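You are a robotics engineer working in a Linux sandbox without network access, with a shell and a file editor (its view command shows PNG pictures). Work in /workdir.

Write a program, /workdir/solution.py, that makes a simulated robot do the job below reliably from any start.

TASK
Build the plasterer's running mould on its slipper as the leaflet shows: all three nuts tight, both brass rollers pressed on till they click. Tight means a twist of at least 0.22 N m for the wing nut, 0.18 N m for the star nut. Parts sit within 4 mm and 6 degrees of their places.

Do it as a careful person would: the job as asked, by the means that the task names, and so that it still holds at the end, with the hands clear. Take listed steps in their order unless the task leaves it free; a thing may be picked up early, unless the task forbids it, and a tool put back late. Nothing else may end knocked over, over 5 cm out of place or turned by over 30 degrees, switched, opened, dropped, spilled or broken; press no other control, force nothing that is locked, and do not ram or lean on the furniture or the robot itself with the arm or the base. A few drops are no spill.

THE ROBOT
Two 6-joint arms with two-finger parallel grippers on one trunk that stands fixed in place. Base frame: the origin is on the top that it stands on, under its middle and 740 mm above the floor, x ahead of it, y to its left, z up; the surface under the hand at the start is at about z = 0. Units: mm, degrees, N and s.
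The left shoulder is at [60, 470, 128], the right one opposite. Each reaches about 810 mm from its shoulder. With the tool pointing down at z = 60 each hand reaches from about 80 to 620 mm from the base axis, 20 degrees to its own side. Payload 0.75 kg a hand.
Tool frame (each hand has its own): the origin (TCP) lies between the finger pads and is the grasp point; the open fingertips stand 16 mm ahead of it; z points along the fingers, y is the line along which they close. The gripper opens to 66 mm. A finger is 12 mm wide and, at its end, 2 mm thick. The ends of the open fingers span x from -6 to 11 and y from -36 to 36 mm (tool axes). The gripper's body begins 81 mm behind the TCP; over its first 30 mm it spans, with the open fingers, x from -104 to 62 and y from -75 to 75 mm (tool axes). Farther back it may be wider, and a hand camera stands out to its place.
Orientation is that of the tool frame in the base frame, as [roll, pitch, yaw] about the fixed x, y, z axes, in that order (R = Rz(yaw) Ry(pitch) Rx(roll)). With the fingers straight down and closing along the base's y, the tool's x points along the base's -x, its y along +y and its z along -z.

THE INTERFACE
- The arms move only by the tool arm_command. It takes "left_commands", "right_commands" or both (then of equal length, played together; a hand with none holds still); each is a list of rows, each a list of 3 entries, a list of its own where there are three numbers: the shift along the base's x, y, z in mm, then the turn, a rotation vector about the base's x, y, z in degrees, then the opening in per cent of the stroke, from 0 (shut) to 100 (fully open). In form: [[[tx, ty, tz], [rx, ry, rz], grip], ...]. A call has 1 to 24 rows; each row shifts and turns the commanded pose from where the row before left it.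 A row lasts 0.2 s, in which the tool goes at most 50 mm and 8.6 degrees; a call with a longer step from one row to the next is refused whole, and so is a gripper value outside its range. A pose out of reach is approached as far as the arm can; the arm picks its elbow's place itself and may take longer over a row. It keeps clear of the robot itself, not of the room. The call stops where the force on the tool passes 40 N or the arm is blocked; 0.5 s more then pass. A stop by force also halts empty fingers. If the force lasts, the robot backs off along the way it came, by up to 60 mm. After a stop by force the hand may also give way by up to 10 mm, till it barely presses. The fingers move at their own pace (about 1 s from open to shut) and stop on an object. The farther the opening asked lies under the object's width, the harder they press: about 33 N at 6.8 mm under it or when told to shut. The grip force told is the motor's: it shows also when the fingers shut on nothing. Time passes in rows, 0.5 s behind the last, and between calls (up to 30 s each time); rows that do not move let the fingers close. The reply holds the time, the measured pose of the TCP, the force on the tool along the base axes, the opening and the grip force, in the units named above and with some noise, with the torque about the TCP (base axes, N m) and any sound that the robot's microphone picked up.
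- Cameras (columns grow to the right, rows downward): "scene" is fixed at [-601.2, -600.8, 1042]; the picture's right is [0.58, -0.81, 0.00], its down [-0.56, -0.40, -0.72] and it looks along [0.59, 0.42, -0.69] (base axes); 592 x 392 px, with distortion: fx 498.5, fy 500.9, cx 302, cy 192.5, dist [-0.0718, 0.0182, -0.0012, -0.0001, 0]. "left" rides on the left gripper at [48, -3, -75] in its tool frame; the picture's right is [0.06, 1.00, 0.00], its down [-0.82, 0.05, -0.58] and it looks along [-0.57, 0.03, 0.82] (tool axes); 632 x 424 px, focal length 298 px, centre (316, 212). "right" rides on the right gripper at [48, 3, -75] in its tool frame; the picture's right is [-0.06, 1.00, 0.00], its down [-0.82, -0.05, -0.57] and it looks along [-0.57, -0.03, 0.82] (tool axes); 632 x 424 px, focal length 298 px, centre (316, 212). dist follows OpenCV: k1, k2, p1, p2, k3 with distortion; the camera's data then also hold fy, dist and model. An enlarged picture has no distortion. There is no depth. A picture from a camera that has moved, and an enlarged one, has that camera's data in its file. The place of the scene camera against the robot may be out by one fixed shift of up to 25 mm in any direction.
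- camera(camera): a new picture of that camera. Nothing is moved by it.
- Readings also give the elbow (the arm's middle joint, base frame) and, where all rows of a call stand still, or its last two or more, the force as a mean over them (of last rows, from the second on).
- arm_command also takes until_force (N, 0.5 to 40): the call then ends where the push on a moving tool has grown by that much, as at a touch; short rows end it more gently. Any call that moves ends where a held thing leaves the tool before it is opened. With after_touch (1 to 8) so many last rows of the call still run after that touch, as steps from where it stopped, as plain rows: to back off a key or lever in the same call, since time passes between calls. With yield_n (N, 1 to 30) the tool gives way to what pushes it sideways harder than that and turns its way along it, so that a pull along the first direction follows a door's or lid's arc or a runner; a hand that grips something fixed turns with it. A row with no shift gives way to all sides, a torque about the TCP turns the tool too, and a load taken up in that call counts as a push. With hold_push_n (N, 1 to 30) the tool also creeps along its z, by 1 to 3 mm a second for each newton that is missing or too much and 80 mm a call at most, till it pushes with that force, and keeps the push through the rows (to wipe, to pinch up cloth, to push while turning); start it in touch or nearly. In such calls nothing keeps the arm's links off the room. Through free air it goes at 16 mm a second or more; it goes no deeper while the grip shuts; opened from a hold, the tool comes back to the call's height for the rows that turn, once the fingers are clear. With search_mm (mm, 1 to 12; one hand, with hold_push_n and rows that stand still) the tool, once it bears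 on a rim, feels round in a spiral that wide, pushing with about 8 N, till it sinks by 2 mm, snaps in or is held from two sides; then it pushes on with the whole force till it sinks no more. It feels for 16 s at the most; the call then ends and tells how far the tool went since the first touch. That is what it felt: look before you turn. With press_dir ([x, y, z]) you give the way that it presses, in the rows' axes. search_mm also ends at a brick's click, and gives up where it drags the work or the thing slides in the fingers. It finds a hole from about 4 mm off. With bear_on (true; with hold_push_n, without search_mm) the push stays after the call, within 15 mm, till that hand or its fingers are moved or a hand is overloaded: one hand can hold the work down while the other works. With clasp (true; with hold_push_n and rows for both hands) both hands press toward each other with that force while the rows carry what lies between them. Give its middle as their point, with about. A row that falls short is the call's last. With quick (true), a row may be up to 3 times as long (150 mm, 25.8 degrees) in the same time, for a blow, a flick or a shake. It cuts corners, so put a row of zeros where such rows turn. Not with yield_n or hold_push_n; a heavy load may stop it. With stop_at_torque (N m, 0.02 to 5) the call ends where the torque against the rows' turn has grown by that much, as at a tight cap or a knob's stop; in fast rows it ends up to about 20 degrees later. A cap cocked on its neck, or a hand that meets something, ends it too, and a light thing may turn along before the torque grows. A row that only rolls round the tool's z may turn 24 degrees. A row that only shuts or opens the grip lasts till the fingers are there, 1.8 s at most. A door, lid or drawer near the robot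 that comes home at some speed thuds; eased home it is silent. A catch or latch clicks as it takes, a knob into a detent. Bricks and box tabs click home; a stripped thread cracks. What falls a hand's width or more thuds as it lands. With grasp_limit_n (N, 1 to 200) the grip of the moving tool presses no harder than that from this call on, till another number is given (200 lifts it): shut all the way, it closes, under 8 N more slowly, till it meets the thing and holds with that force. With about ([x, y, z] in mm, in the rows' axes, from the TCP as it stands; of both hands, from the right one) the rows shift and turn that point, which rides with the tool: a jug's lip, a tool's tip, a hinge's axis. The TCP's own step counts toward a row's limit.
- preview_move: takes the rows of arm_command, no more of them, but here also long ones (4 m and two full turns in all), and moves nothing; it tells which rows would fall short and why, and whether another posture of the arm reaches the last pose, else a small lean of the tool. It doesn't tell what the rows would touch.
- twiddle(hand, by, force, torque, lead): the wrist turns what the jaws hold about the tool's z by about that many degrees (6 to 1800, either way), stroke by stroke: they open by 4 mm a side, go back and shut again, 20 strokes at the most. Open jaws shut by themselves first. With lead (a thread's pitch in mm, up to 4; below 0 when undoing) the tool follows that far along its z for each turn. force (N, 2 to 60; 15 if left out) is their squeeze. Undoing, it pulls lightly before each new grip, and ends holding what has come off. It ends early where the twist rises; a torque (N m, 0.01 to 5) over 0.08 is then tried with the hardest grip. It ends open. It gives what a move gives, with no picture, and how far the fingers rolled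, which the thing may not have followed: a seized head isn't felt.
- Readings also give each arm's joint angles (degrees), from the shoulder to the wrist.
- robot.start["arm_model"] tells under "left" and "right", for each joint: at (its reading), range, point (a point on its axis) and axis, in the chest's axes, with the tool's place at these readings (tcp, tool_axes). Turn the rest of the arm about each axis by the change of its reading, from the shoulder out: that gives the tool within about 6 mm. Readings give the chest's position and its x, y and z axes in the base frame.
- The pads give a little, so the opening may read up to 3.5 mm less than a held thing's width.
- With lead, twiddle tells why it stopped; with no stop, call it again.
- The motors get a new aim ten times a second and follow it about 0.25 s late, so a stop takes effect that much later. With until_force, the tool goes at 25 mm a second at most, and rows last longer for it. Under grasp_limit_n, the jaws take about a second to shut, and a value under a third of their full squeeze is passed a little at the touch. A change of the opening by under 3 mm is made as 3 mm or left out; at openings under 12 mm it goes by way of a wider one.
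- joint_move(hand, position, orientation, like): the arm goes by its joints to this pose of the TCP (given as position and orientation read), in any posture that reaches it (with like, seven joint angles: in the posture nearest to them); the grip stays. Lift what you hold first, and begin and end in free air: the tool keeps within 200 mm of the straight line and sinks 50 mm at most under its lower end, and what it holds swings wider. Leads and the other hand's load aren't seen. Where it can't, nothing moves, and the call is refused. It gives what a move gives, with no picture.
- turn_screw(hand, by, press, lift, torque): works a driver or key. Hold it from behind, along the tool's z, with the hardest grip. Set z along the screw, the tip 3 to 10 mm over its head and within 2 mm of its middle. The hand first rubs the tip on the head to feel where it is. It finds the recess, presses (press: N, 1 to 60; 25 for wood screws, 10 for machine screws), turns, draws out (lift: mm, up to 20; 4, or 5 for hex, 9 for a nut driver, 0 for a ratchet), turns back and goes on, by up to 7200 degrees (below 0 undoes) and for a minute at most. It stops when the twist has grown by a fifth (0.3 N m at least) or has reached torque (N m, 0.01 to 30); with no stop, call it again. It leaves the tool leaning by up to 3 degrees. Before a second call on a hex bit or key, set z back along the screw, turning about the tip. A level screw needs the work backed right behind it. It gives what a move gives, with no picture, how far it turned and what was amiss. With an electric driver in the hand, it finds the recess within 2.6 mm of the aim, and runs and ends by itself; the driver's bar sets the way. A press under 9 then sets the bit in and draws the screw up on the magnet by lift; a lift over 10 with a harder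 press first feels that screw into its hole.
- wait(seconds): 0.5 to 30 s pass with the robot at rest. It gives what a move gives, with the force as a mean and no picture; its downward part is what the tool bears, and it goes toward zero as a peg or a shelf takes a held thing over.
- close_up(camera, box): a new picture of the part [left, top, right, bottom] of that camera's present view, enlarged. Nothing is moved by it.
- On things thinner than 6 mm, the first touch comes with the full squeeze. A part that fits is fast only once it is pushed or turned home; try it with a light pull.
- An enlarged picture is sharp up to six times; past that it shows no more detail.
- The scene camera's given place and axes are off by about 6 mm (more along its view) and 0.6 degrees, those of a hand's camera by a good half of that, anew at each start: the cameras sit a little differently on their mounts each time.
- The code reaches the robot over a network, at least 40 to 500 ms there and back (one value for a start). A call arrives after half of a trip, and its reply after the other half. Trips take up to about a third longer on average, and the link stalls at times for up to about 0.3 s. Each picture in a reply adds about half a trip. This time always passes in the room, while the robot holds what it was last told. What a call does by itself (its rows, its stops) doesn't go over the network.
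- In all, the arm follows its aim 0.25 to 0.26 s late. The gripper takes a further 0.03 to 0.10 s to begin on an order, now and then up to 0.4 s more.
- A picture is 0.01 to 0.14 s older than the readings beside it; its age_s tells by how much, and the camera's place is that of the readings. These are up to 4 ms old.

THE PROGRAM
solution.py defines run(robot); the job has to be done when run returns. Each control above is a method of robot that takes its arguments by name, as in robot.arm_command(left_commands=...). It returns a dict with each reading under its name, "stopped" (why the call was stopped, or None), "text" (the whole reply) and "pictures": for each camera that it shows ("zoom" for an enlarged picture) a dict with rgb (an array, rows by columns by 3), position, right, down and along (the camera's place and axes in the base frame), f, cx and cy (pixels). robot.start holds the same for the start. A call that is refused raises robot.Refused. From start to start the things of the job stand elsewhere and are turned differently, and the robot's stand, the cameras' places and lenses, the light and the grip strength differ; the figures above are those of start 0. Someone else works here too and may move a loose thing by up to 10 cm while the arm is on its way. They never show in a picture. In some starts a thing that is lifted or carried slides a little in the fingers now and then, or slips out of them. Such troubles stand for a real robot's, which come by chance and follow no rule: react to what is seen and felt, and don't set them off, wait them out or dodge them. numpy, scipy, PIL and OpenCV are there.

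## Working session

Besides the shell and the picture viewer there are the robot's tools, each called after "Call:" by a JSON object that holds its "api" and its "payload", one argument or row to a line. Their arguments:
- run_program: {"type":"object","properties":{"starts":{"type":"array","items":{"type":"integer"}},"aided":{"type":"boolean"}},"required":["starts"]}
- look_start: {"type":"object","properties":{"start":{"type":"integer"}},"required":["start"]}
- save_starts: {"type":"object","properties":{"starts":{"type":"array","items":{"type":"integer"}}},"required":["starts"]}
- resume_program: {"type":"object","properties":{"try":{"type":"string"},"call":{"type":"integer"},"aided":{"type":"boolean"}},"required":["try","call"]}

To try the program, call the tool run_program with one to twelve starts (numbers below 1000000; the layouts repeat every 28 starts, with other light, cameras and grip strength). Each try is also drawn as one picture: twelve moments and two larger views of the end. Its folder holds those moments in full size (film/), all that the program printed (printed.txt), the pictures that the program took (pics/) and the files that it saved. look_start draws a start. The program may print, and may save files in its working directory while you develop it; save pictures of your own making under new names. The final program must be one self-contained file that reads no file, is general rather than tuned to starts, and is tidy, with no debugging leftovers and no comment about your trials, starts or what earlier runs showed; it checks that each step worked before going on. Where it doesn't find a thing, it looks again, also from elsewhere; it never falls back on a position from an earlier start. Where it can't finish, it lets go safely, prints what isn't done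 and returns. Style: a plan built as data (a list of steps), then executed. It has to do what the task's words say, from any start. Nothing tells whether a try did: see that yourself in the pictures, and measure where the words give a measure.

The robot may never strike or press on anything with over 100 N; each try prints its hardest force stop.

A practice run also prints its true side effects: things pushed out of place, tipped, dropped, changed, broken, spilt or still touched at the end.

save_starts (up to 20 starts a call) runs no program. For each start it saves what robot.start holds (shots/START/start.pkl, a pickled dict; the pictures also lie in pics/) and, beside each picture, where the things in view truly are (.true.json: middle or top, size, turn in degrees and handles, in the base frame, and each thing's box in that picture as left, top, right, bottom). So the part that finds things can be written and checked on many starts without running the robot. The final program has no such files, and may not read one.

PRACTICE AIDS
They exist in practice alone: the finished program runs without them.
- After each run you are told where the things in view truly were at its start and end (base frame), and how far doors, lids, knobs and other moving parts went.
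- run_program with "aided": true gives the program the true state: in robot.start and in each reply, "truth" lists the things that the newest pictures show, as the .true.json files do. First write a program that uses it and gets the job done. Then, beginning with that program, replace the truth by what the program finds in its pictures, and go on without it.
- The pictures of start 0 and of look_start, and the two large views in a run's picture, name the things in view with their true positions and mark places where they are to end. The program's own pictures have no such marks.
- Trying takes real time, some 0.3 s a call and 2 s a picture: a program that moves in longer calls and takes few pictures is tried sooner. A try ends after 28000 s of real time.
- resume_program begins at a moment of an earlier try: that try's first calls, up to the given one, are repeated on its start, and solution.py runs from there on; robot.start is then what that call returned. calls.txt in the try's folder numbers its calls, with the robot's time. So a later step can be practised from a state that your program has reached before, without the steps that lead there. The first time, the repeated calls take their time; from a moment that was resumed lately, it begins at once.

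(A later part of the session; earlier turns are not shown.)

```bash
cd /workdir && wc -l src/*.py && cat src/a_geom.py src/b_shapes.py
```

```text
   141 src/a_geom.py
   204 src/b_shapes.py
   224 src/c_sight.py
    96 src/d_belief.py
   222 src/e_arm.py
   246 src/f_cell.py
   327 src/f_scout.py
   414 src/g_hands.py
   361 src/j_job.py
  2235 total
from collections import namedtuple
from itertools import groupby
from operator import itemgetter

import cv2
import numpy as np
from scipy.linalg import block_diag
from scipy.spatial.transform import Rotation

X, Y, Z = np.eye(3)
first = itemgetter(0)


# ---------------------------------------------------------------- geometry

def turn(vector):
    """Rotation matrix of a rotation vector in degrees."""
    return cv2.Rodrigues(np.radians(np.array(vector, float)))[0]


def turn_of(matrix):
    """Rotation vector in degrees of a rotation matrix."""
    return Rotation.from_matrix(matrix).as_rotvec(degrees=True)


def pose(place=(0, 0, 0), axes=None):
    T = np.eye(4)
    T[:3, 3] = place
    if axes is not None:
        T[:3, :3] = axes
    return T


def flat(x, y, z=0.0, heading=0.0):
    """An upright pose."""
    return pose((x, y, z), turn(Z * heading))


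def inv(T):
    return pose(-T[:3, :3].T @ T[:3, 3], T[:3, :3].T)


def at(T, points):
    return np.asarray(points, float) @ T[:3, :3].T + T[:3, 3]


def moved(T, shift):
    return pose(T[:3, 3] + shift, T[:3, :3])


def nudge(step):
    """The pose of six numbers: a shift in mm and a turn in degrees."""
    return pose(step[:3], turn(step[3:]))


def step_of(T):
    return np.r_[T[:3, 3], turn_of(T[:3, :3])]


def blend(A, B, share):
    return pose(A[:3, 3] + share * (B[:3, 3] - A[:3, 3]),
                turn(share * turn_of(B[:3, :3] @ A[:3, :3].T)) @ A[:3, :3])


def norm(v):
    return float(np.linalg.norm(v))


def unit(v):
    return v / np.maximum(np.linalg.norm(v, axis=-1, keepdims=True), 1e-9)


def wrap(angle, period=360.0):
    return (angle + period / 2) % period - period / 2


def bearing(v):
    return float(np.degrees(np.arctan2(v[1], v[0])))


def heading_of(T):
    return bearing(T[:3, 1]) - 90


def tilt_of(T):
    return float(np.degrees(np.arccos(np.clip(T[2, 2], -1, 1))))


def downward(heading, lean=0.0, roll=0.0):
    """Tool axes with the fingers down and the camera looking along the heading.
    A positive lean swings the fingertips back, towards the camera's side."""
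    return turn(Z * heading) @ turn(X * roll) @ turn(Y * (lean + 180))


def twists(T):
    """Base-frame twists (about the origin, in radians) of the six small steps of a frame."""
    R = T[:3, :3]
    G = np.zeros((6, 6))
    G[:3, :3] = R
    G[3:, 3:] = np.radians(R)
    G[:3, 3:] = np.cross(T[:3, 3], G[3:, 3:].T).T
    return G


# ---------------------------------------------------------------- the arms' kinematics

UPPER_ARM = np.array([60.0, 0.0, 300.0])
FOREARM, HAND_LENGTH = 300.0, 199.7
JOINT_LOW = np.array([-76.4, -98.0, 20.0, -170.0, 8.0, -171.0])
JOINT_HIGH = np.array([76.4, 66.0, 174.0, 170.0, 123.0, 171.0])


def forward(shoulder, q):
    """The tool's pose, and each joint's point and axis."""
    R1 = turn(Z * q[0])
    elbow = shoulder + R1 @ turn(Y * q[1]) @ UPPER_ARM
    R3 = R1 @ turn(Y * (q[1] + q[2] - 90))
    wrist = elbow + R3[:, 0] * FOREARM
    R5 = R3 @ turn(X * q[3]) @ turn(Y * q[4])
    T = pose(wrist + R5[:, 0] * HAND_LENGTH, R5 @ turn(X * q[5]) @ turn(Y * 90))
    points = np.array([shoulder, shoulder, elbow, wrist, wrist, wrist])
    axes = np.array([Z, R1[:, 1], R1[:, 1], R3[:, 0], R5[:, 1], R5[:, 0]])
    return T, points, axes


def inverse(shoulder, T):
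    """The joint angles of a tool pose; out of reach, the arm is stretched towards it."""
    w = T[:3, 3] - T[:3, 2] * HAND_LENGTH - shoulder
    swing, far, upper = bearing(w), norm(w), norm(UPPER_ARM)
    inner = np.degrees(np.arccos(np.clip((upper ** 2 + far ** 2 - FOREARM ** 2) / (2 * upper * far), -1, 1)))
    bend = np.degrees(np.arccos(np.clip((far ** 2 - upper ** 2 - FOREARM ** 2) / (2 * upper * FOREARM), -1, 1)))
    crank = bearing(UPPER_ARM[[2, 0]])
    lift, elbow = bearing((w[2], norm(w[:2]))) - inner - crank, bend + crank
    M = (turn(Z * swing) @ turn(Y * (lift + elbow - 90))).T @ T[:3, :3] @ turn(Y * -90)
    pitch = np.degrees(np.arccos(np.clip(M[0, 0], -1, 1)))
    return np.array([swing, lift, elbow, bearing((-M[2, 0], M[1, 0])), pitch, bearing((M[0, 2], M[0, 1]))])


def joint_room(q):
    """Degrees left to the nearest joint limit."""
    return float(min((q - JOINT_LOW).min(), (JOINT_HIGH - q).min()))


# ---------------------------------------------------------------- the things' shapes

BENCH, WOOD, PALE, STEEL, ZINC, GREEN, BRASS, BLACK, HOLE, ROBOT, PAPER, GLINT = range(12)
BLUNT, SHARP, LIDS = range(3)


class Solid:
    """A convex solid between two rings of corners. It shows no edges, all, or only those of its lids."""

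    def __init__(self, low, high, stuff, sharp=SHARP):
        low, high = np.array(low, float), np.array(high, float)
        n = len(low)
        self.corners = np.vstack([low, high])
        self.stuff, self.sharp = stuff, sharp
        self.middle = self.corners.mean(0)
        self.low, self.high = self.corners.min(0), self.corners.max(0)
        self.radius = np.linalg.norm(self.corners - self.middle, axis=1).max()
        low2, high2 = np.roll(low, -1, 0), np.roll(high, -1, 0)
        normals = unit(np.vstack([np.cross(low, low2).sum(0), np.cross(high, high2).sum(0),
                                  np.cross(high2 - low, high - low2)]))
        spots = np.vstack([low.mean(0), high.mean(0), (low + low2 + high + high2) / 4])
        self.normals = normals * np.sign(((spots - self.middle) * normals).sum(1))[:, None]
        self.offsets = (self.normals * spots).sum(1)
        i = np.arange(n)
        j = (i + 1) % n
        self.ends = np.vstack([np.c_[i, j], np.c_[i + n, j + n], np.c_[j, j + n]])
        self.faces = np.vstack([np.c_[0 * i, i + 2], np.c_[0 * i + 1, i + 2], np.c_[i + 2, j + 2]])
        self.creased = (self.normals[self.faces[:, 0]] * self.normals[self.faces[:, 1]]).sum(1) < 0.6

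    def hit(self, eye, rays):
        """How far along each ray it is met (inf where missed), and on which face."""
        towards = rays @ self.normals.T
        towards[np.abs(towards) < 1e-9] = 1e-9
        t = (self.offsets - self.normals @ eye) / towards
        entering = np.where(towards < 0, t, -np.inf)
        face, near = entering.argmax(1), entering.max(1)
        met = (near < np.where(towards > 0, t, np.inf).min(1)) & (near > 0)
        return np.where(met, near, np.inf), face


def prism(outline, axis, low, high, stuff, sharp=SHARP):
    return Solid(np.insert(np.array(outline, float), axis, low, 1),
                 np.insert(np.array(outline, float), axis, high, 1), stuff, sharp)


def box(xs, ys, zs, stuff, sharp=SHARP):
    return prism([(xs[0], ys[0]), (xs[1], ys[0]), (xs[1], ys[1]), (xs[0], ys[1])], 2, *zs, stuff, sharp)


def post(x, y, zs, radius, stuff, top_radius=None, sides=20, sharp=SHARP):
    a = np.arange(sides) * 2 * np.pi / sides
    ring = np.c_[np.cos(a), np.sin(a), 0 * a] * (1 + 3.3 / sides ** 2)
    return Solid(ring * radius + (x, y, zs[0]), ring * (top_radius or radius) + (x, y, zs[1]), stuff, sharp)


def disc(x, y, z, radius, stuff=HOLE):
    """A patch on a face: a dark hole, or bare metal that glints."""
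    return post(x, y, (z - 0.02, z + 0.02), radius, stuff, sharp=LIDS)


def pin(x, y, zs, radius, stuff, chamfer=1.3):
    neck = zs[1] - chamfer
    return [post(x, y, (zs[0], neck), radius, stuff, sharp=BLUNT),
            post(x, y, (neck, zs[1]), radius, stuff, radius - chamfer, sharp=BLUNT),
            disc(x, y, zs[1], radius - chamfer, GLINT if stuff == STEEL else stuff)]


def profile(levels, back, ys, stuff):
    """A plate with a straight back edge; levels are (z, x) points up its moulded front edge."""
    return [prism([(x0, z0), (back, z0), (back, z1), (x1, z1)], 1, *ys, stuff)
            for (z0, x0), (z1, x1) in zip(levels, levels[1:]) if z1 > z0]


def slipper_shape(L=140, W=58, H=22, mx=25.4, my=9.4, mc=0, sx=42, sy=107, sr=4, sh=53, dy=43.8, dr=4, dh=38, px=-50,
                  py=115, pr=4, ph=34.5):
    solids = [box((-W, W), (-L, L), (0, H), WOOD), box((mc - mx, mc + mx), (-my, my), (H - 0.02, H + 0.02), HOLE, LIDS)]
    for s in (1, -1):
        solids += pin(sx, s * sy, (H, sh), sr, STEEL, 0.95) + pin(sx, s * dy, (H, dh), dr, PALE)
        solids += pin(px, s * py, (H, ph), pr, STEEL)
    return solids


def stock_shape(L=55, T=9, H=124.5, sx=12, sr=3.0, sh=140, tx=25, td=18, a=17.2, b=-36, c=27.5, d=82.3, e=102.3):
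    levels = [(0, -L), (a, -L), (a, b), (c, b), (29, -26), (36, -14), (48, -5), (61, -1), (d, 0), (d, -14),
              (93, -17), (101, -27), (e, -37), (e, -L), (H, -L)]
    return (profile(levels, L, (-T, T), WOOD) + [box((-tx, tx), (-T, T), (2 - td, 0), WOOD), box((2 - tx, tx - 2), (2 - T, T - 2), (-td, 2 - td), WOOD, BLUNT)]
            + pin(sx, 0, (H, sh), sr, STEEL, 0.9))


def template_shape(f=-55, k=26, y0=-12, y1=-9.5, z0=0, H=126, tb=-30, th=149, fx=-4, fy=9, hx=12, hr=4, d=79.7, e=99.5,
                   ft=2.5):
    levels = [(z0, f), (16, f), (16, -40), (26, -40), (28, -28), (34, -17), (46, -8), (60, -4), (d, -3), (d, -17),
              (91, -21), (98, -29), (e, -39), (e, f), (H, f)]
    return (profile(levels, k, (y0, y1), ZINC) + [box((f, tb), (y0, y1), (H, th), ZINC),
            box((fx, k), (y1, fy), (H - ft, H), ZINC), disc(hx, 0, H, hr)])


def brace_shape(L=56, W=14, F=11.6, T=7.9, H=95, U=42.5, a=-15.6, b=3.6, c=68, d=94.9, h1=22.1, h2=-41.1, hr=4.5):
    return [box((-W, W), (-L, L), (0, F), WOOD), box((-T, T), (U, L), (F, H), WOOD),
            prism([(a, F), (b, F), (U, c), (U, d)], 0, -T, T, WOOD), disc(0, h1, F, hr), disc(0, h2, F, hr)]


def washer_shape(r=11.25, h=5, hr=5.0):
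    return [post(0, 0, (0, h), r, STEEL, sides=24, sharp=LIDS), disc(0, 0, h, hr, GLINT), disc(0, 0, 0, hr, GLINT)]


def wing_shape(r=7.94, rb=7.74, h=11.1, hr=4.3, t=1.9, w=21.07, top=22.8, a=12.6, b=19.24, c=18.63, d=13.74, e=21.8, f=0.8, g=11.5, w2=20.87):
    outline = np.array([(6.6, f), (w2, d), (w, c), (b, top), (a, e), (6.6, g)])
    return [post(0, 0, (0, h), rb, STEEL, r, sides=24), disc(0, 0, h, hr, GLINT)] + [
        prism(outline * (s, 1), 0, -t, t, STEEL) for s in (1, -1)]


def star_shape(r=7.5, h=17.4, top=27.5, c=11.25, l=5.75, core=14.35):
    lobes = [post(c * np.cos(a), c * np.sin(a), (h, top), l, BLACK, sides=14) for a in np.radians(np.arange(0, 360, 60))]
    return lobes + [post(0, 0, (0, h), r, BLACK), post(0, 0, (h, top), core, BLACK)]


def roller_shape(r=12, h=15.8, top=17.8, tr=8):
    return [post(0, 0, (0, h), r, BRASS, sides=28), post(0, 0, (h, top), r, BRASS, tr, sides=28), disc(0, 0, 0, 4.3)]


def tray_shape(W=60, L=75, H=8, px=-28, py=40, pr=7.5, ph=18, qr=3, qh=24):
    solids = [box((-W, W), (-L, L), (0, H), GREEN)]
    for s in (1, -1):
        solids += [post(px, s * py, (H, ph), pr, GREEN, sharp=BLUNT)] + pin(px, s * py, (ph, qh), qr, STEEL)
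    return solids


def socket_shape():
    """The block that the stock stands in, in the stock's frame."""
    return [box((-60, 60), (-30, 30), (-22, 0), GREEN)]


def hanger_shape():
    """The stand that the template hangs on, in the template's frame."""
    return [box((-30, 50), (-30, 30), (-14, -6), GREEN), box((-60, 32.6), (-22, -6), (-14, -1.5), GREEN),
            box((-4, 26), (-9, 9), (-6, 123.5), GREEN)] + pin(12, 0, (123.5, 133), 2.7, STEEL)


def leaflet_shape():
    return [prism([(-96, 0), (-93, 0), (60, 263), (57, 265)], 1, -210, 210, PAPER),
            prism([(-93, 0), (96, 0), (60, 263)], 1, -205, 205, PAPER, BLUNT)]


def trunk_shape():
    solids = [post(0, 0, (0, 80), 48, ROBOT, sides=12, sharp=BLUNT), post(-8, 0, (80, 700), 28, ROBOT, sides=8, sharp=BLUNT)]
    for y in (470, -470):
        solids += [post(60, y, (0, 14), 104, ROBOT, sides=8, sharp=BLUNT),
                   post(60, y, (14, 150), 58, ROBOT, sides=12, sharp=BLUNT),
                   box((-125, 0), (y - 45, y + 45), (0, 75), ROBOT, BLUNT)]
    return solids


def finger_shape(opening):
    """Both fingers in the tool's frame."""
    solids = []
    for side in (1, -1):
        rings = [[(x, side * (opening / 2 + y), z) for x, y in ((x0, y0), (x1, y0), (x1, y1), (x0, y1))]
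                 for x0, x1, y0, y1, z in ((-1.84, 8.15, 0, 1.37, 15.5), (-20.2, 18.35, 5.1, 23.5, -35),
                                           (-24, 27, 4, 27, -43), (-28, 30, 4, 28, -58), (-22, 22, 4, 24, -78))]
        solids += [Solid(a, b, ROBOT, BLUNT if k else SHARP) for k, (a, b) in enumerate(zip(rings, rings[1:]))]
    return solids


HAND = [box((-30, 30), (-75, 75), (-104, -78), ROBOT, BLUNT), box((28, 63), (-18, 18), (-100, -66), ROBOT, BLUNT),
        prism([(-30, -112), (-72, -92), (-104, -104), (-98, -142), (-30, -140)], 1, -24, 24, ROBOT, BLUNT),
        box((-30, 30), (-30, 30), (-225, -104), ROBOT, BLUNT)]
LINK = [box((-25, 320), (-27, 27), (-27, 27), ROBOT, BLUNT)]


def skin(solids, spacing):
    """Points all over the surfaces of some solids."""
    def divide(a, b):
        return np.linspace(a, b, int(np.linalg.norm(b - a, axis=-1).max() / spacing) + 2)

    points = []
    for solid in solids:
        rings = solid.corners.reshape(2, -1, 3)
        rims = np.concatenate([divide(rings[:, k - 1], rings[:, k])[1:] for k in range(rings.shape[1])])
        middles = rings.mean(1)
        points += [divide(rims[:, 0], rims[:, 1])] + [divide(rims[:, k], 0 * rims[:, k] + middles[k]) for k in (0, 1)]
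    points = np.vstack([p.reshape(-1, 3) for p in points])
    return points[np.unique(np.floor(points / (0.5 * spacing)), axis=0, return_index=True)[1]]


def gaps(points, bodies, within):
    """Each point's distance from the nearest of some (solids, pose) bodies, as far as it is within that much."""
    gap = np.full(len(points), float(within))
    for solids, T in bodies:
        local = (points - T[:3, 3]) @ T[:3, :3]
        low, high = np.array([solid.low for solid in solids]), np.array([solid.high for solid in solids])
        close = np.flatnonzero(((local > low.min(0) - within) & (local < high.max(0) + within)).all(1))
        if not len(close):
            continue
        local = local[close]
        for k in np.flatnonzero(((local.max(0) > low - within) & (local.min(0) < high + within)).all(1)):
            boxed = np.sqrt((np.maximum(np.maximum(low[k] - local, local - high[k]), 0) ** 2).sum(1))
            near = np.flatnonzero(boxed < within)
            if len(near) and solids[k].stuff not in (HOLE, GLINT):
                planes = (local[near] @ solids[k].normals.T - solids[k].offsets).max(1)
                gap[close[near]] = np.minimum(gap[close[near]], np.where(planes > 0, np.maximum(planes, boxed[near]), planes))
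    return gap
```

```bash
cd /workdir && cat src/c_sight.py src/d_belief.py
```

```text
# ---------------------------------------------------------------- seeing

class Picture:
    """A picture with its lens. The camera's axes are right, down and along."""

    def __init__(self, data):
        self.rgb = np.ascontiguousarray(data["rgb"])
        self.f = float(data["f"])
        self.centre = np.array([data["cx"], data["cy"]], float) - 0.5
        self.size = np.array(self.rgb.shape[1::-1])
        axes = Rotation.from_matrix(np.array([data["right"], data["down"], data["along"]]).T).as_matrix()
        self.told = pose(data["position"], axes)
        self.smooth = cv2.GaussianBlur(self.rgb.astype(np.float32), (0, 0), 0.6)

    def project(self, camera, points):
        p = at(inv(camera), points)
        return self.centre + self.f * p[..., :2] / np.maximum(p[..., 2:], 1.0), p[..., 2]

    def rays(self, camera, pixels):
        """Base-frame rays, each one unit deep."""
        d = (np.asarray(pixels, float) - self.centre) / self.f
        return np.concatenate([d, np.ones_like(d[..., :1])], -1) @ camera[:3, :3].T

    def on_level(self, camera, pixels, z):
        rays = self.rays(camera, pixels)
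        return camera[:3, 3] + rays * ((z - camera[2, 3]) / np.minimum(rays[..., 2:], -1e-3))

    def holds(self, pixels, margin=0):
        return ((pixels >= margin) & (pixels <= self.size - 1 - margin)).all(-1)


def sample(image, pixels):
    pixels = pixels.astype(np.float32)
    return cv2.remap(image, pixels[..., 0], pixels[..., 1], cv2.INTER_LINEAR, borderMode=cv2.BORDER_REPLICATE)


def cast(bodies, eye, rays):
    """What each ray meets first among (solids, pose) bodies: depth, body, stuff and face normal."""
    depth = np.full(len(rays), np.inf)
    which = np.full(len(rays), -1)
    stuff = np.full(len(rays), BENCH)
    normal = np.tile(Z, (len(rays), 1))
    for k, (solids, T) in enumerate(bodies):
        local, start = rays @ T[:3, :3], at(inv(T), eye)
        directions = unit(local)
        for solid in solids if len(rays) else ():
            away = solid.middle - start
            slack = away @ away - solid.radius ** 2
            near = np.flatnonzero(directions @ away > np.sqrt(slack)) if slack > 0 else np.arange(len(rays))
            if len(near):
                t, face = solid.hit(start, local[near])
                nearer = t < depth[near] - 1e-4
                near = near[nearer]
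                depth[near], which[near], stuff[near] = t[nearer], k, solid.stuff
                normal[near] = solid.normals[face[nearer]] @ T[:3, :3].T
    return depth, which, stuff, normal


class Outline:
    """Points on the edges that a body should show among others, with the stuffs on their near and far sides."""

    def __init__(self, picture, camera, body, others, spacing=4.0):
        eye, found, (solids, T) = camera[:3, 3], [np.zeros((0, 6))], body
        start = at(inv(T), eye)
        for solid in solids:
            front = (solid.normals @ start > solid.offsets)[solid.faces]
            shown = (front[:, 0] != front[:, 1]) | (front[:, 0] & solid.creased)
            edges = np.flatnonzero(front[:, 0] & (solid.faces[:, 0] < 2) if solid.sharp == LIDS else shown)
            if solid.sharp == BLUNT or not len(edges):
                continue
            ends = at(T, solid.corners)[solid.ends[edges]]
            pixels, depth = picture.project(camera, ends)
            length = np.minimum(np.linalg.norm(pixels[:, 1] - pixels[:, 0], axis=1), 1500) * (depth.max(1) > 15)
            counts = np.diff(np.r_[0, np.floor(np.cumsum(length) / spacing + 0.5)]).astype(int)
            e = np.repeat(np.arange(len(edges)), counts)
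            share = (np.arange(len(e)) - np.repeat(np.cumsum(counts) - counts, counts) + 0.5) / counts[e]
            along = ends[e, 1] - ends[e, 0]
            found.append(np.c_[ends[e, 0] + share[:, None] * along, unit(along)])
        found = np.vstack(found)
        found = found[at(inv(camera), found[:, :3])[:, 2] > 15]
        found = found[picture.holds(picture.project(camera, found[:, :3])[0], 4)]
        points, n = found[:, :3], len(found)
        pixels, depth = picture.project(camera, points)
        tangent = unit(picture.project(camera, points + 0.1 * found[:, 3:6])[0] - pixels)
        across = tangent[:, ::-1] * (1, -1)
        probes = pixels + np.array([0, -0.7, 0.7, -2.5, 2.5, -5, 5])[:, None, None] * across
        far, _, stuff, normal = (a.reshape(7, n, *a.shape[1:]) for a in
                                 cast([body] + others, eye, picture.rays(camera, probes.reshape(-1, 2))))
        plain = (stuff[1] == stuff[3]) & (stuff[2] == stuff[4])
        same = (stuff[1] == stuff[2]) & (((normal[1] * normal[2]).sum(1) > 0.6) | np.isin(stuff[1], (BLACK, BRASS, ROBOT)))
        keep = (far[0] > depth - 0.6) & plain & ~same & ((stuff != ROBOT).all(0) | (solids[0].stuff == ROBOT))
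        swap = (far[2] < far[1])[keep, None]
        self.points, self.pixels, self.depth = points[keep], pixels[keep], depth[keep]
        self.across = np.where(swap, -across[keep], across[keep])
        self.stuff = np.where(swap, stuff[2:0:-1, keep].T, stuff[1:3, keep].T)


# Typical log(red / green), log(blue / green) and log brightness of each stuff.
TINTS = np.array([[0.17, -0.38, 5.1], [0.52, -0.43, 4.5], [0.3, -0.4, 4.9], [0.03, -0.05, 4.8], [0.03, -0.05, 4.5],
                  [-0.2, -0.22, 4.5], [0.35, -1.1, 4.7], [0.05, -0.03, 3.4], [0.2, -0.2, 3.2], [0.05, -0.1, 2.8],
                  [0.04, -0.1, 5.3], [0.03, -0.05, 4.8]])
SURE_SHADE = np.isin(np.arange(len(TINTS)), (BLACK, HOLE, ROBOT))


def tints(rgb):
    logs = np.log(rgb + 8.0)
    return np.stack([logs[..., 0] - logs[..., 1], logs[..., 2] - logs[..., 1], np.log(rgb.mean(-1) + 12.0)], -1)


def edge_merit(near, far, stuff):
    """How well the tints on both sides of an edge (points by trials by 3) suit the stuffs there; 0 to 1.
    A thing's own tint with its shadow beyond suits as well, and steel may mirror any colour."""
    change, expected = far - near, TINTS[stuff[:, 1]] - TINTS[stuff[:, 0]]
    shaded = SURE_SHADE[stuff].any(1)
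    colour = expected[:, :2] * ~shaded[:, None]
    size = np.linalg.norm(colour, axis=1)
    hue = (change[..., :2] * unit(colour)[:, None]).sum(-1) / np.clip(0.36 * size, 0.07, 0.2)[:, None]
    shade = np.where(shaded[:, None], change[..., 2] * np.sign(expected[:, 2:]) / 0.6, np.abs(change[..., 2]) / 0.3)
    share = np.where(size > 0.12, 0.65, 0.0)[:, None]
    likeness = np.exp(-((near[..., :2] - TINTS[stuff[:, :1], :2]) ** 2).sum(-1) / 0.06) * ~shaded[:, None]
    shadow = likeness * np.tanh(-change[..., 2] / 0.4)
    mirror = 0.6 * (stuff[:, :1] == STEEL) * np.tanh(np.abs(change[..., 2]) / 0.5)
    return np.maximum(np.maximum(share * np.tanh(hue) + (1 - share) * np.tanh(shade), shadow), mirror)


def edge_profiles(picture, outline, reach):
    """Merit and steepness at half-pixel steps across each outline point."""
    steps = np.arange(-2 * reach - 5, 2 * reach + 6) / 2
    spots = outline.pixels[:, None] + steps[None, :, None] * outline.across[:, None]
    along = (outline.across[:, ::-1] * (1, -1))[:, None]
    rgb = sum(sample(picture.smooth, spots + k * along) for k in (-1.2, 0, 1.2)) / 3
    tint, colour = tints(rgb), rgb - rgb.mean(2, keepdims=True)
    near, far = np.dstack([tint[:, :-10, :2], tint[:, 2:-8, 2]]), np.dstack([tint[:, 10:, :2], tint[:, 8:-2, 2]])
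    slopes = np.dstack([rgb[:, 6:-4] - rgb[:, 4:-6], colour[:, 8:-2] - colour[:, 2:-8]])
    return steps[5:-5], edge_merit(near, far, outline.stuff) * picture.holds(spots[:, 5:-5], 1), np.linalg.norm(slopes, axis=2)


def find_edges(picture, outline, reach):
    """How far across each outline point its edge lies, in pixels, and how clear that edge is."""
    steps, merit, steep = edge_profiles(picture, outline, reach)
    peak = (steep[:, 1:-1] >= steep[:, :-2]) & (steep[:, 1:-1] > steep[:, 2:])
    rating = merit[:, 1:-1] * peak * np.tanh(steep[:, 1:-1] / 12) * (steep[:, 1:-1] / steep.max(1, keepdims=True).clip(1)) ** 0.3
    best = (rating * (1 - 0.4 * (steps[1:-1] / reach) ** 2)).argmax(1)
    rows = np.arange(len(best))
    a, b, c = (steep[rows, best + k] for k in range(3))
    return steps[best + 1] + 0.25 * (a - c) / np.minimum(a - 2 * b + c, -1e-6).clip(None, -np.abs(a - c) / 2), rating[rows, best]


def pixel_rows(picture, camera, points):
    """How each point's column and row change with each base-frame twist of its body."""
    p = at(inv(camera), points)
    g = (np.eye(3)[:2] - (p[:, :2] / p[:, 2:])[:, :, None] * Z) * (picture.f / p[:, 2, None, None]) @ camera[:3, :3].T
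    return np.concatenate([g, np.cross(points[:, None], g)], 2)


def edge_rows(picture, camera, points, across):
    return np.einsum("ni,nij->nj", across, pixel_rows(picture, camera, points))


def seek(picture, outline, spread, rng, tries=1500):
    """The best match of an outline whose pixels move by spread @ z, for z of unit variance: an annealed search."""
    chosen = rng.permutation(len(outline.pixels))[:220]
    pixels, across, stuff = outline.pixels[chosen, None], outline.across[chosen, None], outline.stuff[chosen]
    _, sizes, ways = np.linalg.svd(spread[chosen].reshape(2 * len(chosen), -1), full_matrices=False)
    sizes = sizes / np.sqrt(len(chosen))
    ways, sizes = ways[sizes > 0.3][:9], sizes[sizes > 0.3][:9]
    if not len(sizes):
        return np.zeros(spread.shape[2])
    basis = spread[chosen] @ ways.T
    z = rng.normal(size=(2 * tries, len(sizes))) * 1.15
    z[0] = 0
    gaps = np.geomspace(max(sizes[0] / 3.5, 2.0), 1.3, 6)
    for gap in gaps:
        tint = tints(cv2.GaussianBlur(picture.smooth, (0, 0), 0.45 * gap))
        spots = pixels + (basis @ z.T).transpose(0, 2, 1)
        merit = edge_merit(sample(tint, spots - gap * across), sample(tint, spots + gap * across), stuff)
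        score = np.where(picture.holds(spots), merit, 0.3).mean(0) - 0.004 * (z ** 2).sum(1)
        best = z[np.argsort(-score)[:tries // 25]]
        jitter = np.minimum(0.8 * gap / sizes, 0.7) * rng.uniform(0.15, 1, (tries, 1))
        z = np.vstack([best, best[rng.integers(len(best), size=tries)] + rng.normal(size=(tries, len(sizes))) * jitter])
    return best[0] @ ways


Match = namedtuple("Match", "step weight pull quality count")


def match(picture, camera, body, others, spread, rng):
    """Fit a body to a picture's edges, by a step from its pose that has the covariance spread beforehand.
    Gives that step, the information (weight and pull) that the edges hold about it, and the share of them that was seen."""
    solids, T = body
    step, root, prior = np.zeros(6), np.linalg.cholesky(spread), np.linalg.inv(spread)

    def outline(spacing):
        return Outline(picture, camera, (solids, T @ nudge(step)), others, spacing)

    edges = outline(6.0)
    if len(edges.points) < 8:
        return None
    scale = picture.f / np.median(edges.depth)
    spacing = np.clip(len(edges.points) / 40, 2.5, 12)
    for share in (1.0, 0.3):
        swing = pixel_rows(picture, camera, edges.points) @ twists(T @ nudge(step)) @ root * share
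        if len(swing) >= 8 and np.sqrt((swing ** 2).sum((1, 2)).mean()) > 2.0:
            step = step + share * root @ seek(picture, edges, swing, rng)
            edges = outline(spacing)
    blur = np.hypot(0.45, 0.12 * scale)
    for reach in (7, 5, 4, 3.5):
        edges = outline(spacing)
        if len(edges.points) < 12:
            return None
        offsets, clear = find_edges(picture, edges, int(np.ceil(reach * blur)))
        rows = edge_rows(picture, camera, edges.points, edges.across) @ twists(T @ nudge(step))
        change = np.zeros(6)
        for width in (0.7 * reach, 0.5 * reach, 0.4 * reach):
            misses = (offsets - rows @ change) / blur
            weights = clear / (1 + (misses / width) ** 2) ** 2 / blur ** 2 * min(1, 40 / len(rows))
            weight = rows.T @ (rows * weights[:, None])
            change = np.linalg.solve(weight + prior, rows.T @ (weights * offsets) - prior @ step)
        step = step + change
    telling = np.where((edges.stuff[:, 0] == edges.stuff[:, 1]) | (edges.stuff == GLINT).any(1), 0.3, 1.0)
    quality = float(np.average((clear > 0.25) & (np.abs(misses) < 2), weights=telling))
    return Match(step, weight, (weight + prior) @ step, quality, telling.sum())


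# ---------------------------------------------------------------- what is known

class Belief:
    """One Gaussian estimate of the arms' errors, the cameras' mounts and the things' poses."""

    def __init__(self):
        self.cov, self.members = np.zeros((0, 0)), []

    def enrol(self, member, spreads):
        self.members.append(member)
        self.cov = block_diag(self.cov, np.diag(np.square(spreads)))
        return slice(len(self.cov) - len(spreads), len(self.cov))

    def between(self, body, frame):
        """How the unknowns move a body against a frame, as steps in the body's own axes."""
        return np.linalg.solve(twists(body.pose), body.rows() - (0 if frame is None else frame.rows()))

    def spread(self, body, frame, play=(0.12, 0.12, 0.12, 0.06, 0.06, 0.06)):
        rows = self.between(body, frame)
        return rows @ self.cov @ rows.T + np.diag(np.square(play))

    def learn(self, body, frame, spread, found):
        """Take in a match of the body against the frame, in rounds, since the step may be a large one."""
        rows = self.between(body, frame)
        play = spread - rows @ self.cov @ rows.T
        step = (spread - play) @ np.linalg.solve(np.eye(6) + found.weight @ spread, found.pull)
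        wanted = inv(frame.pose) @ body.pose @ nudge(step)
        miss = step + play @ np.linalg.solve(np.eye(6) + found.weight @ spread, found.pull)
        for _ in range(3):
            change = self.cov @ rows.T @ np.linalg.solve(rows @ self.cov @ rows.T + play, miss)
            for member in self.members:
                member.correct(change[member.slots])
            rows, miss = self.between(body, frame), step_of(inv(body.pose) @ frame.pose @ wanted)
        lever = self.cov @ rows.T
        self.cov -= lever @ np.linalg.solve(np.eye(6) + found.weight @ (rows @ lever + play), found.weight) @ lever.T
        self.cov = (self.cov + self.cov.T) / 2


class Body:
    """Solids that rest on the bench (no parent), on another body or in a hand."""

    def __init__(self, belief, name, solids):
        self.belief, self.name, self.solids = belief, name, solids
        self.parent, self.local, self.placed = None, np.eye(4), False
        self.looks, self.upset = 0, False
        self.slots = belief.enrol(self, np.zeros(6))

    @property
    def known(self):
        return self.placed and getattr(self.parent, "known", True)

    @property
    def pose(self):
        return self.local if self.parent is None else self.parent.pose @ self.local

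    @property
    def shape(self):
        return self.solids, self.pose

    def rows(self):
        rows = np.zeros((6, len(self.belief.cov))) if self.parent is None else self.parent.rows()
        rows[:, self.slots] += twists(self.pose)
        return rows

    def correct(self, step):
        """Go by a screw motion, and leave the doubt about the pose as it was for the parent."""
        change = pose(turn(step[3:] / 2) @ step[:3], turn(step[3:]))
        self.local = self.local @ change
        carry, cov = np.linalg.solve(twists(change), twists(np.eye(4))), self.belief.cov
        cov[self.slots] = carry @ cov[self.slots]
        cov[:, self.slots] = cov[:, self.slots] @ carry.T

    def put(self, parent, T, spreads, frame=None):
        """Start afresh from this pose, unsure by the spreads along and about a frame's axes."""
        self.parent, self.placed = parent, True
        self.local = T if parent is None else inv(parent.pose) @ T
        self.belief.cov[self.slots] = self.belief.cov[:, self.slots] = 0
        self.loosen(spreads, frame)

    def lose(self):
        """Keep its pose only as a hint of where to look for it."""
        self.put(None, self.pose, np.zeros(6))
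        self.placed = False

    def doubt(self, spreads, frame=None):
        """The covariance, in its own axes, of spreads along and about a frame's axes."""
        root = np.diag(np.array(spreads, float))
        if frame is not None:
            root = np.linalg.solve(twists(self.pose), twists(frame) @ root)
        return root @ root.T

    def loosen(self, spreads, frame=None):
        self.belief.cov[self.slots, self.slots] += self.doubt(spreads, frame)
        self.looks = 0
```

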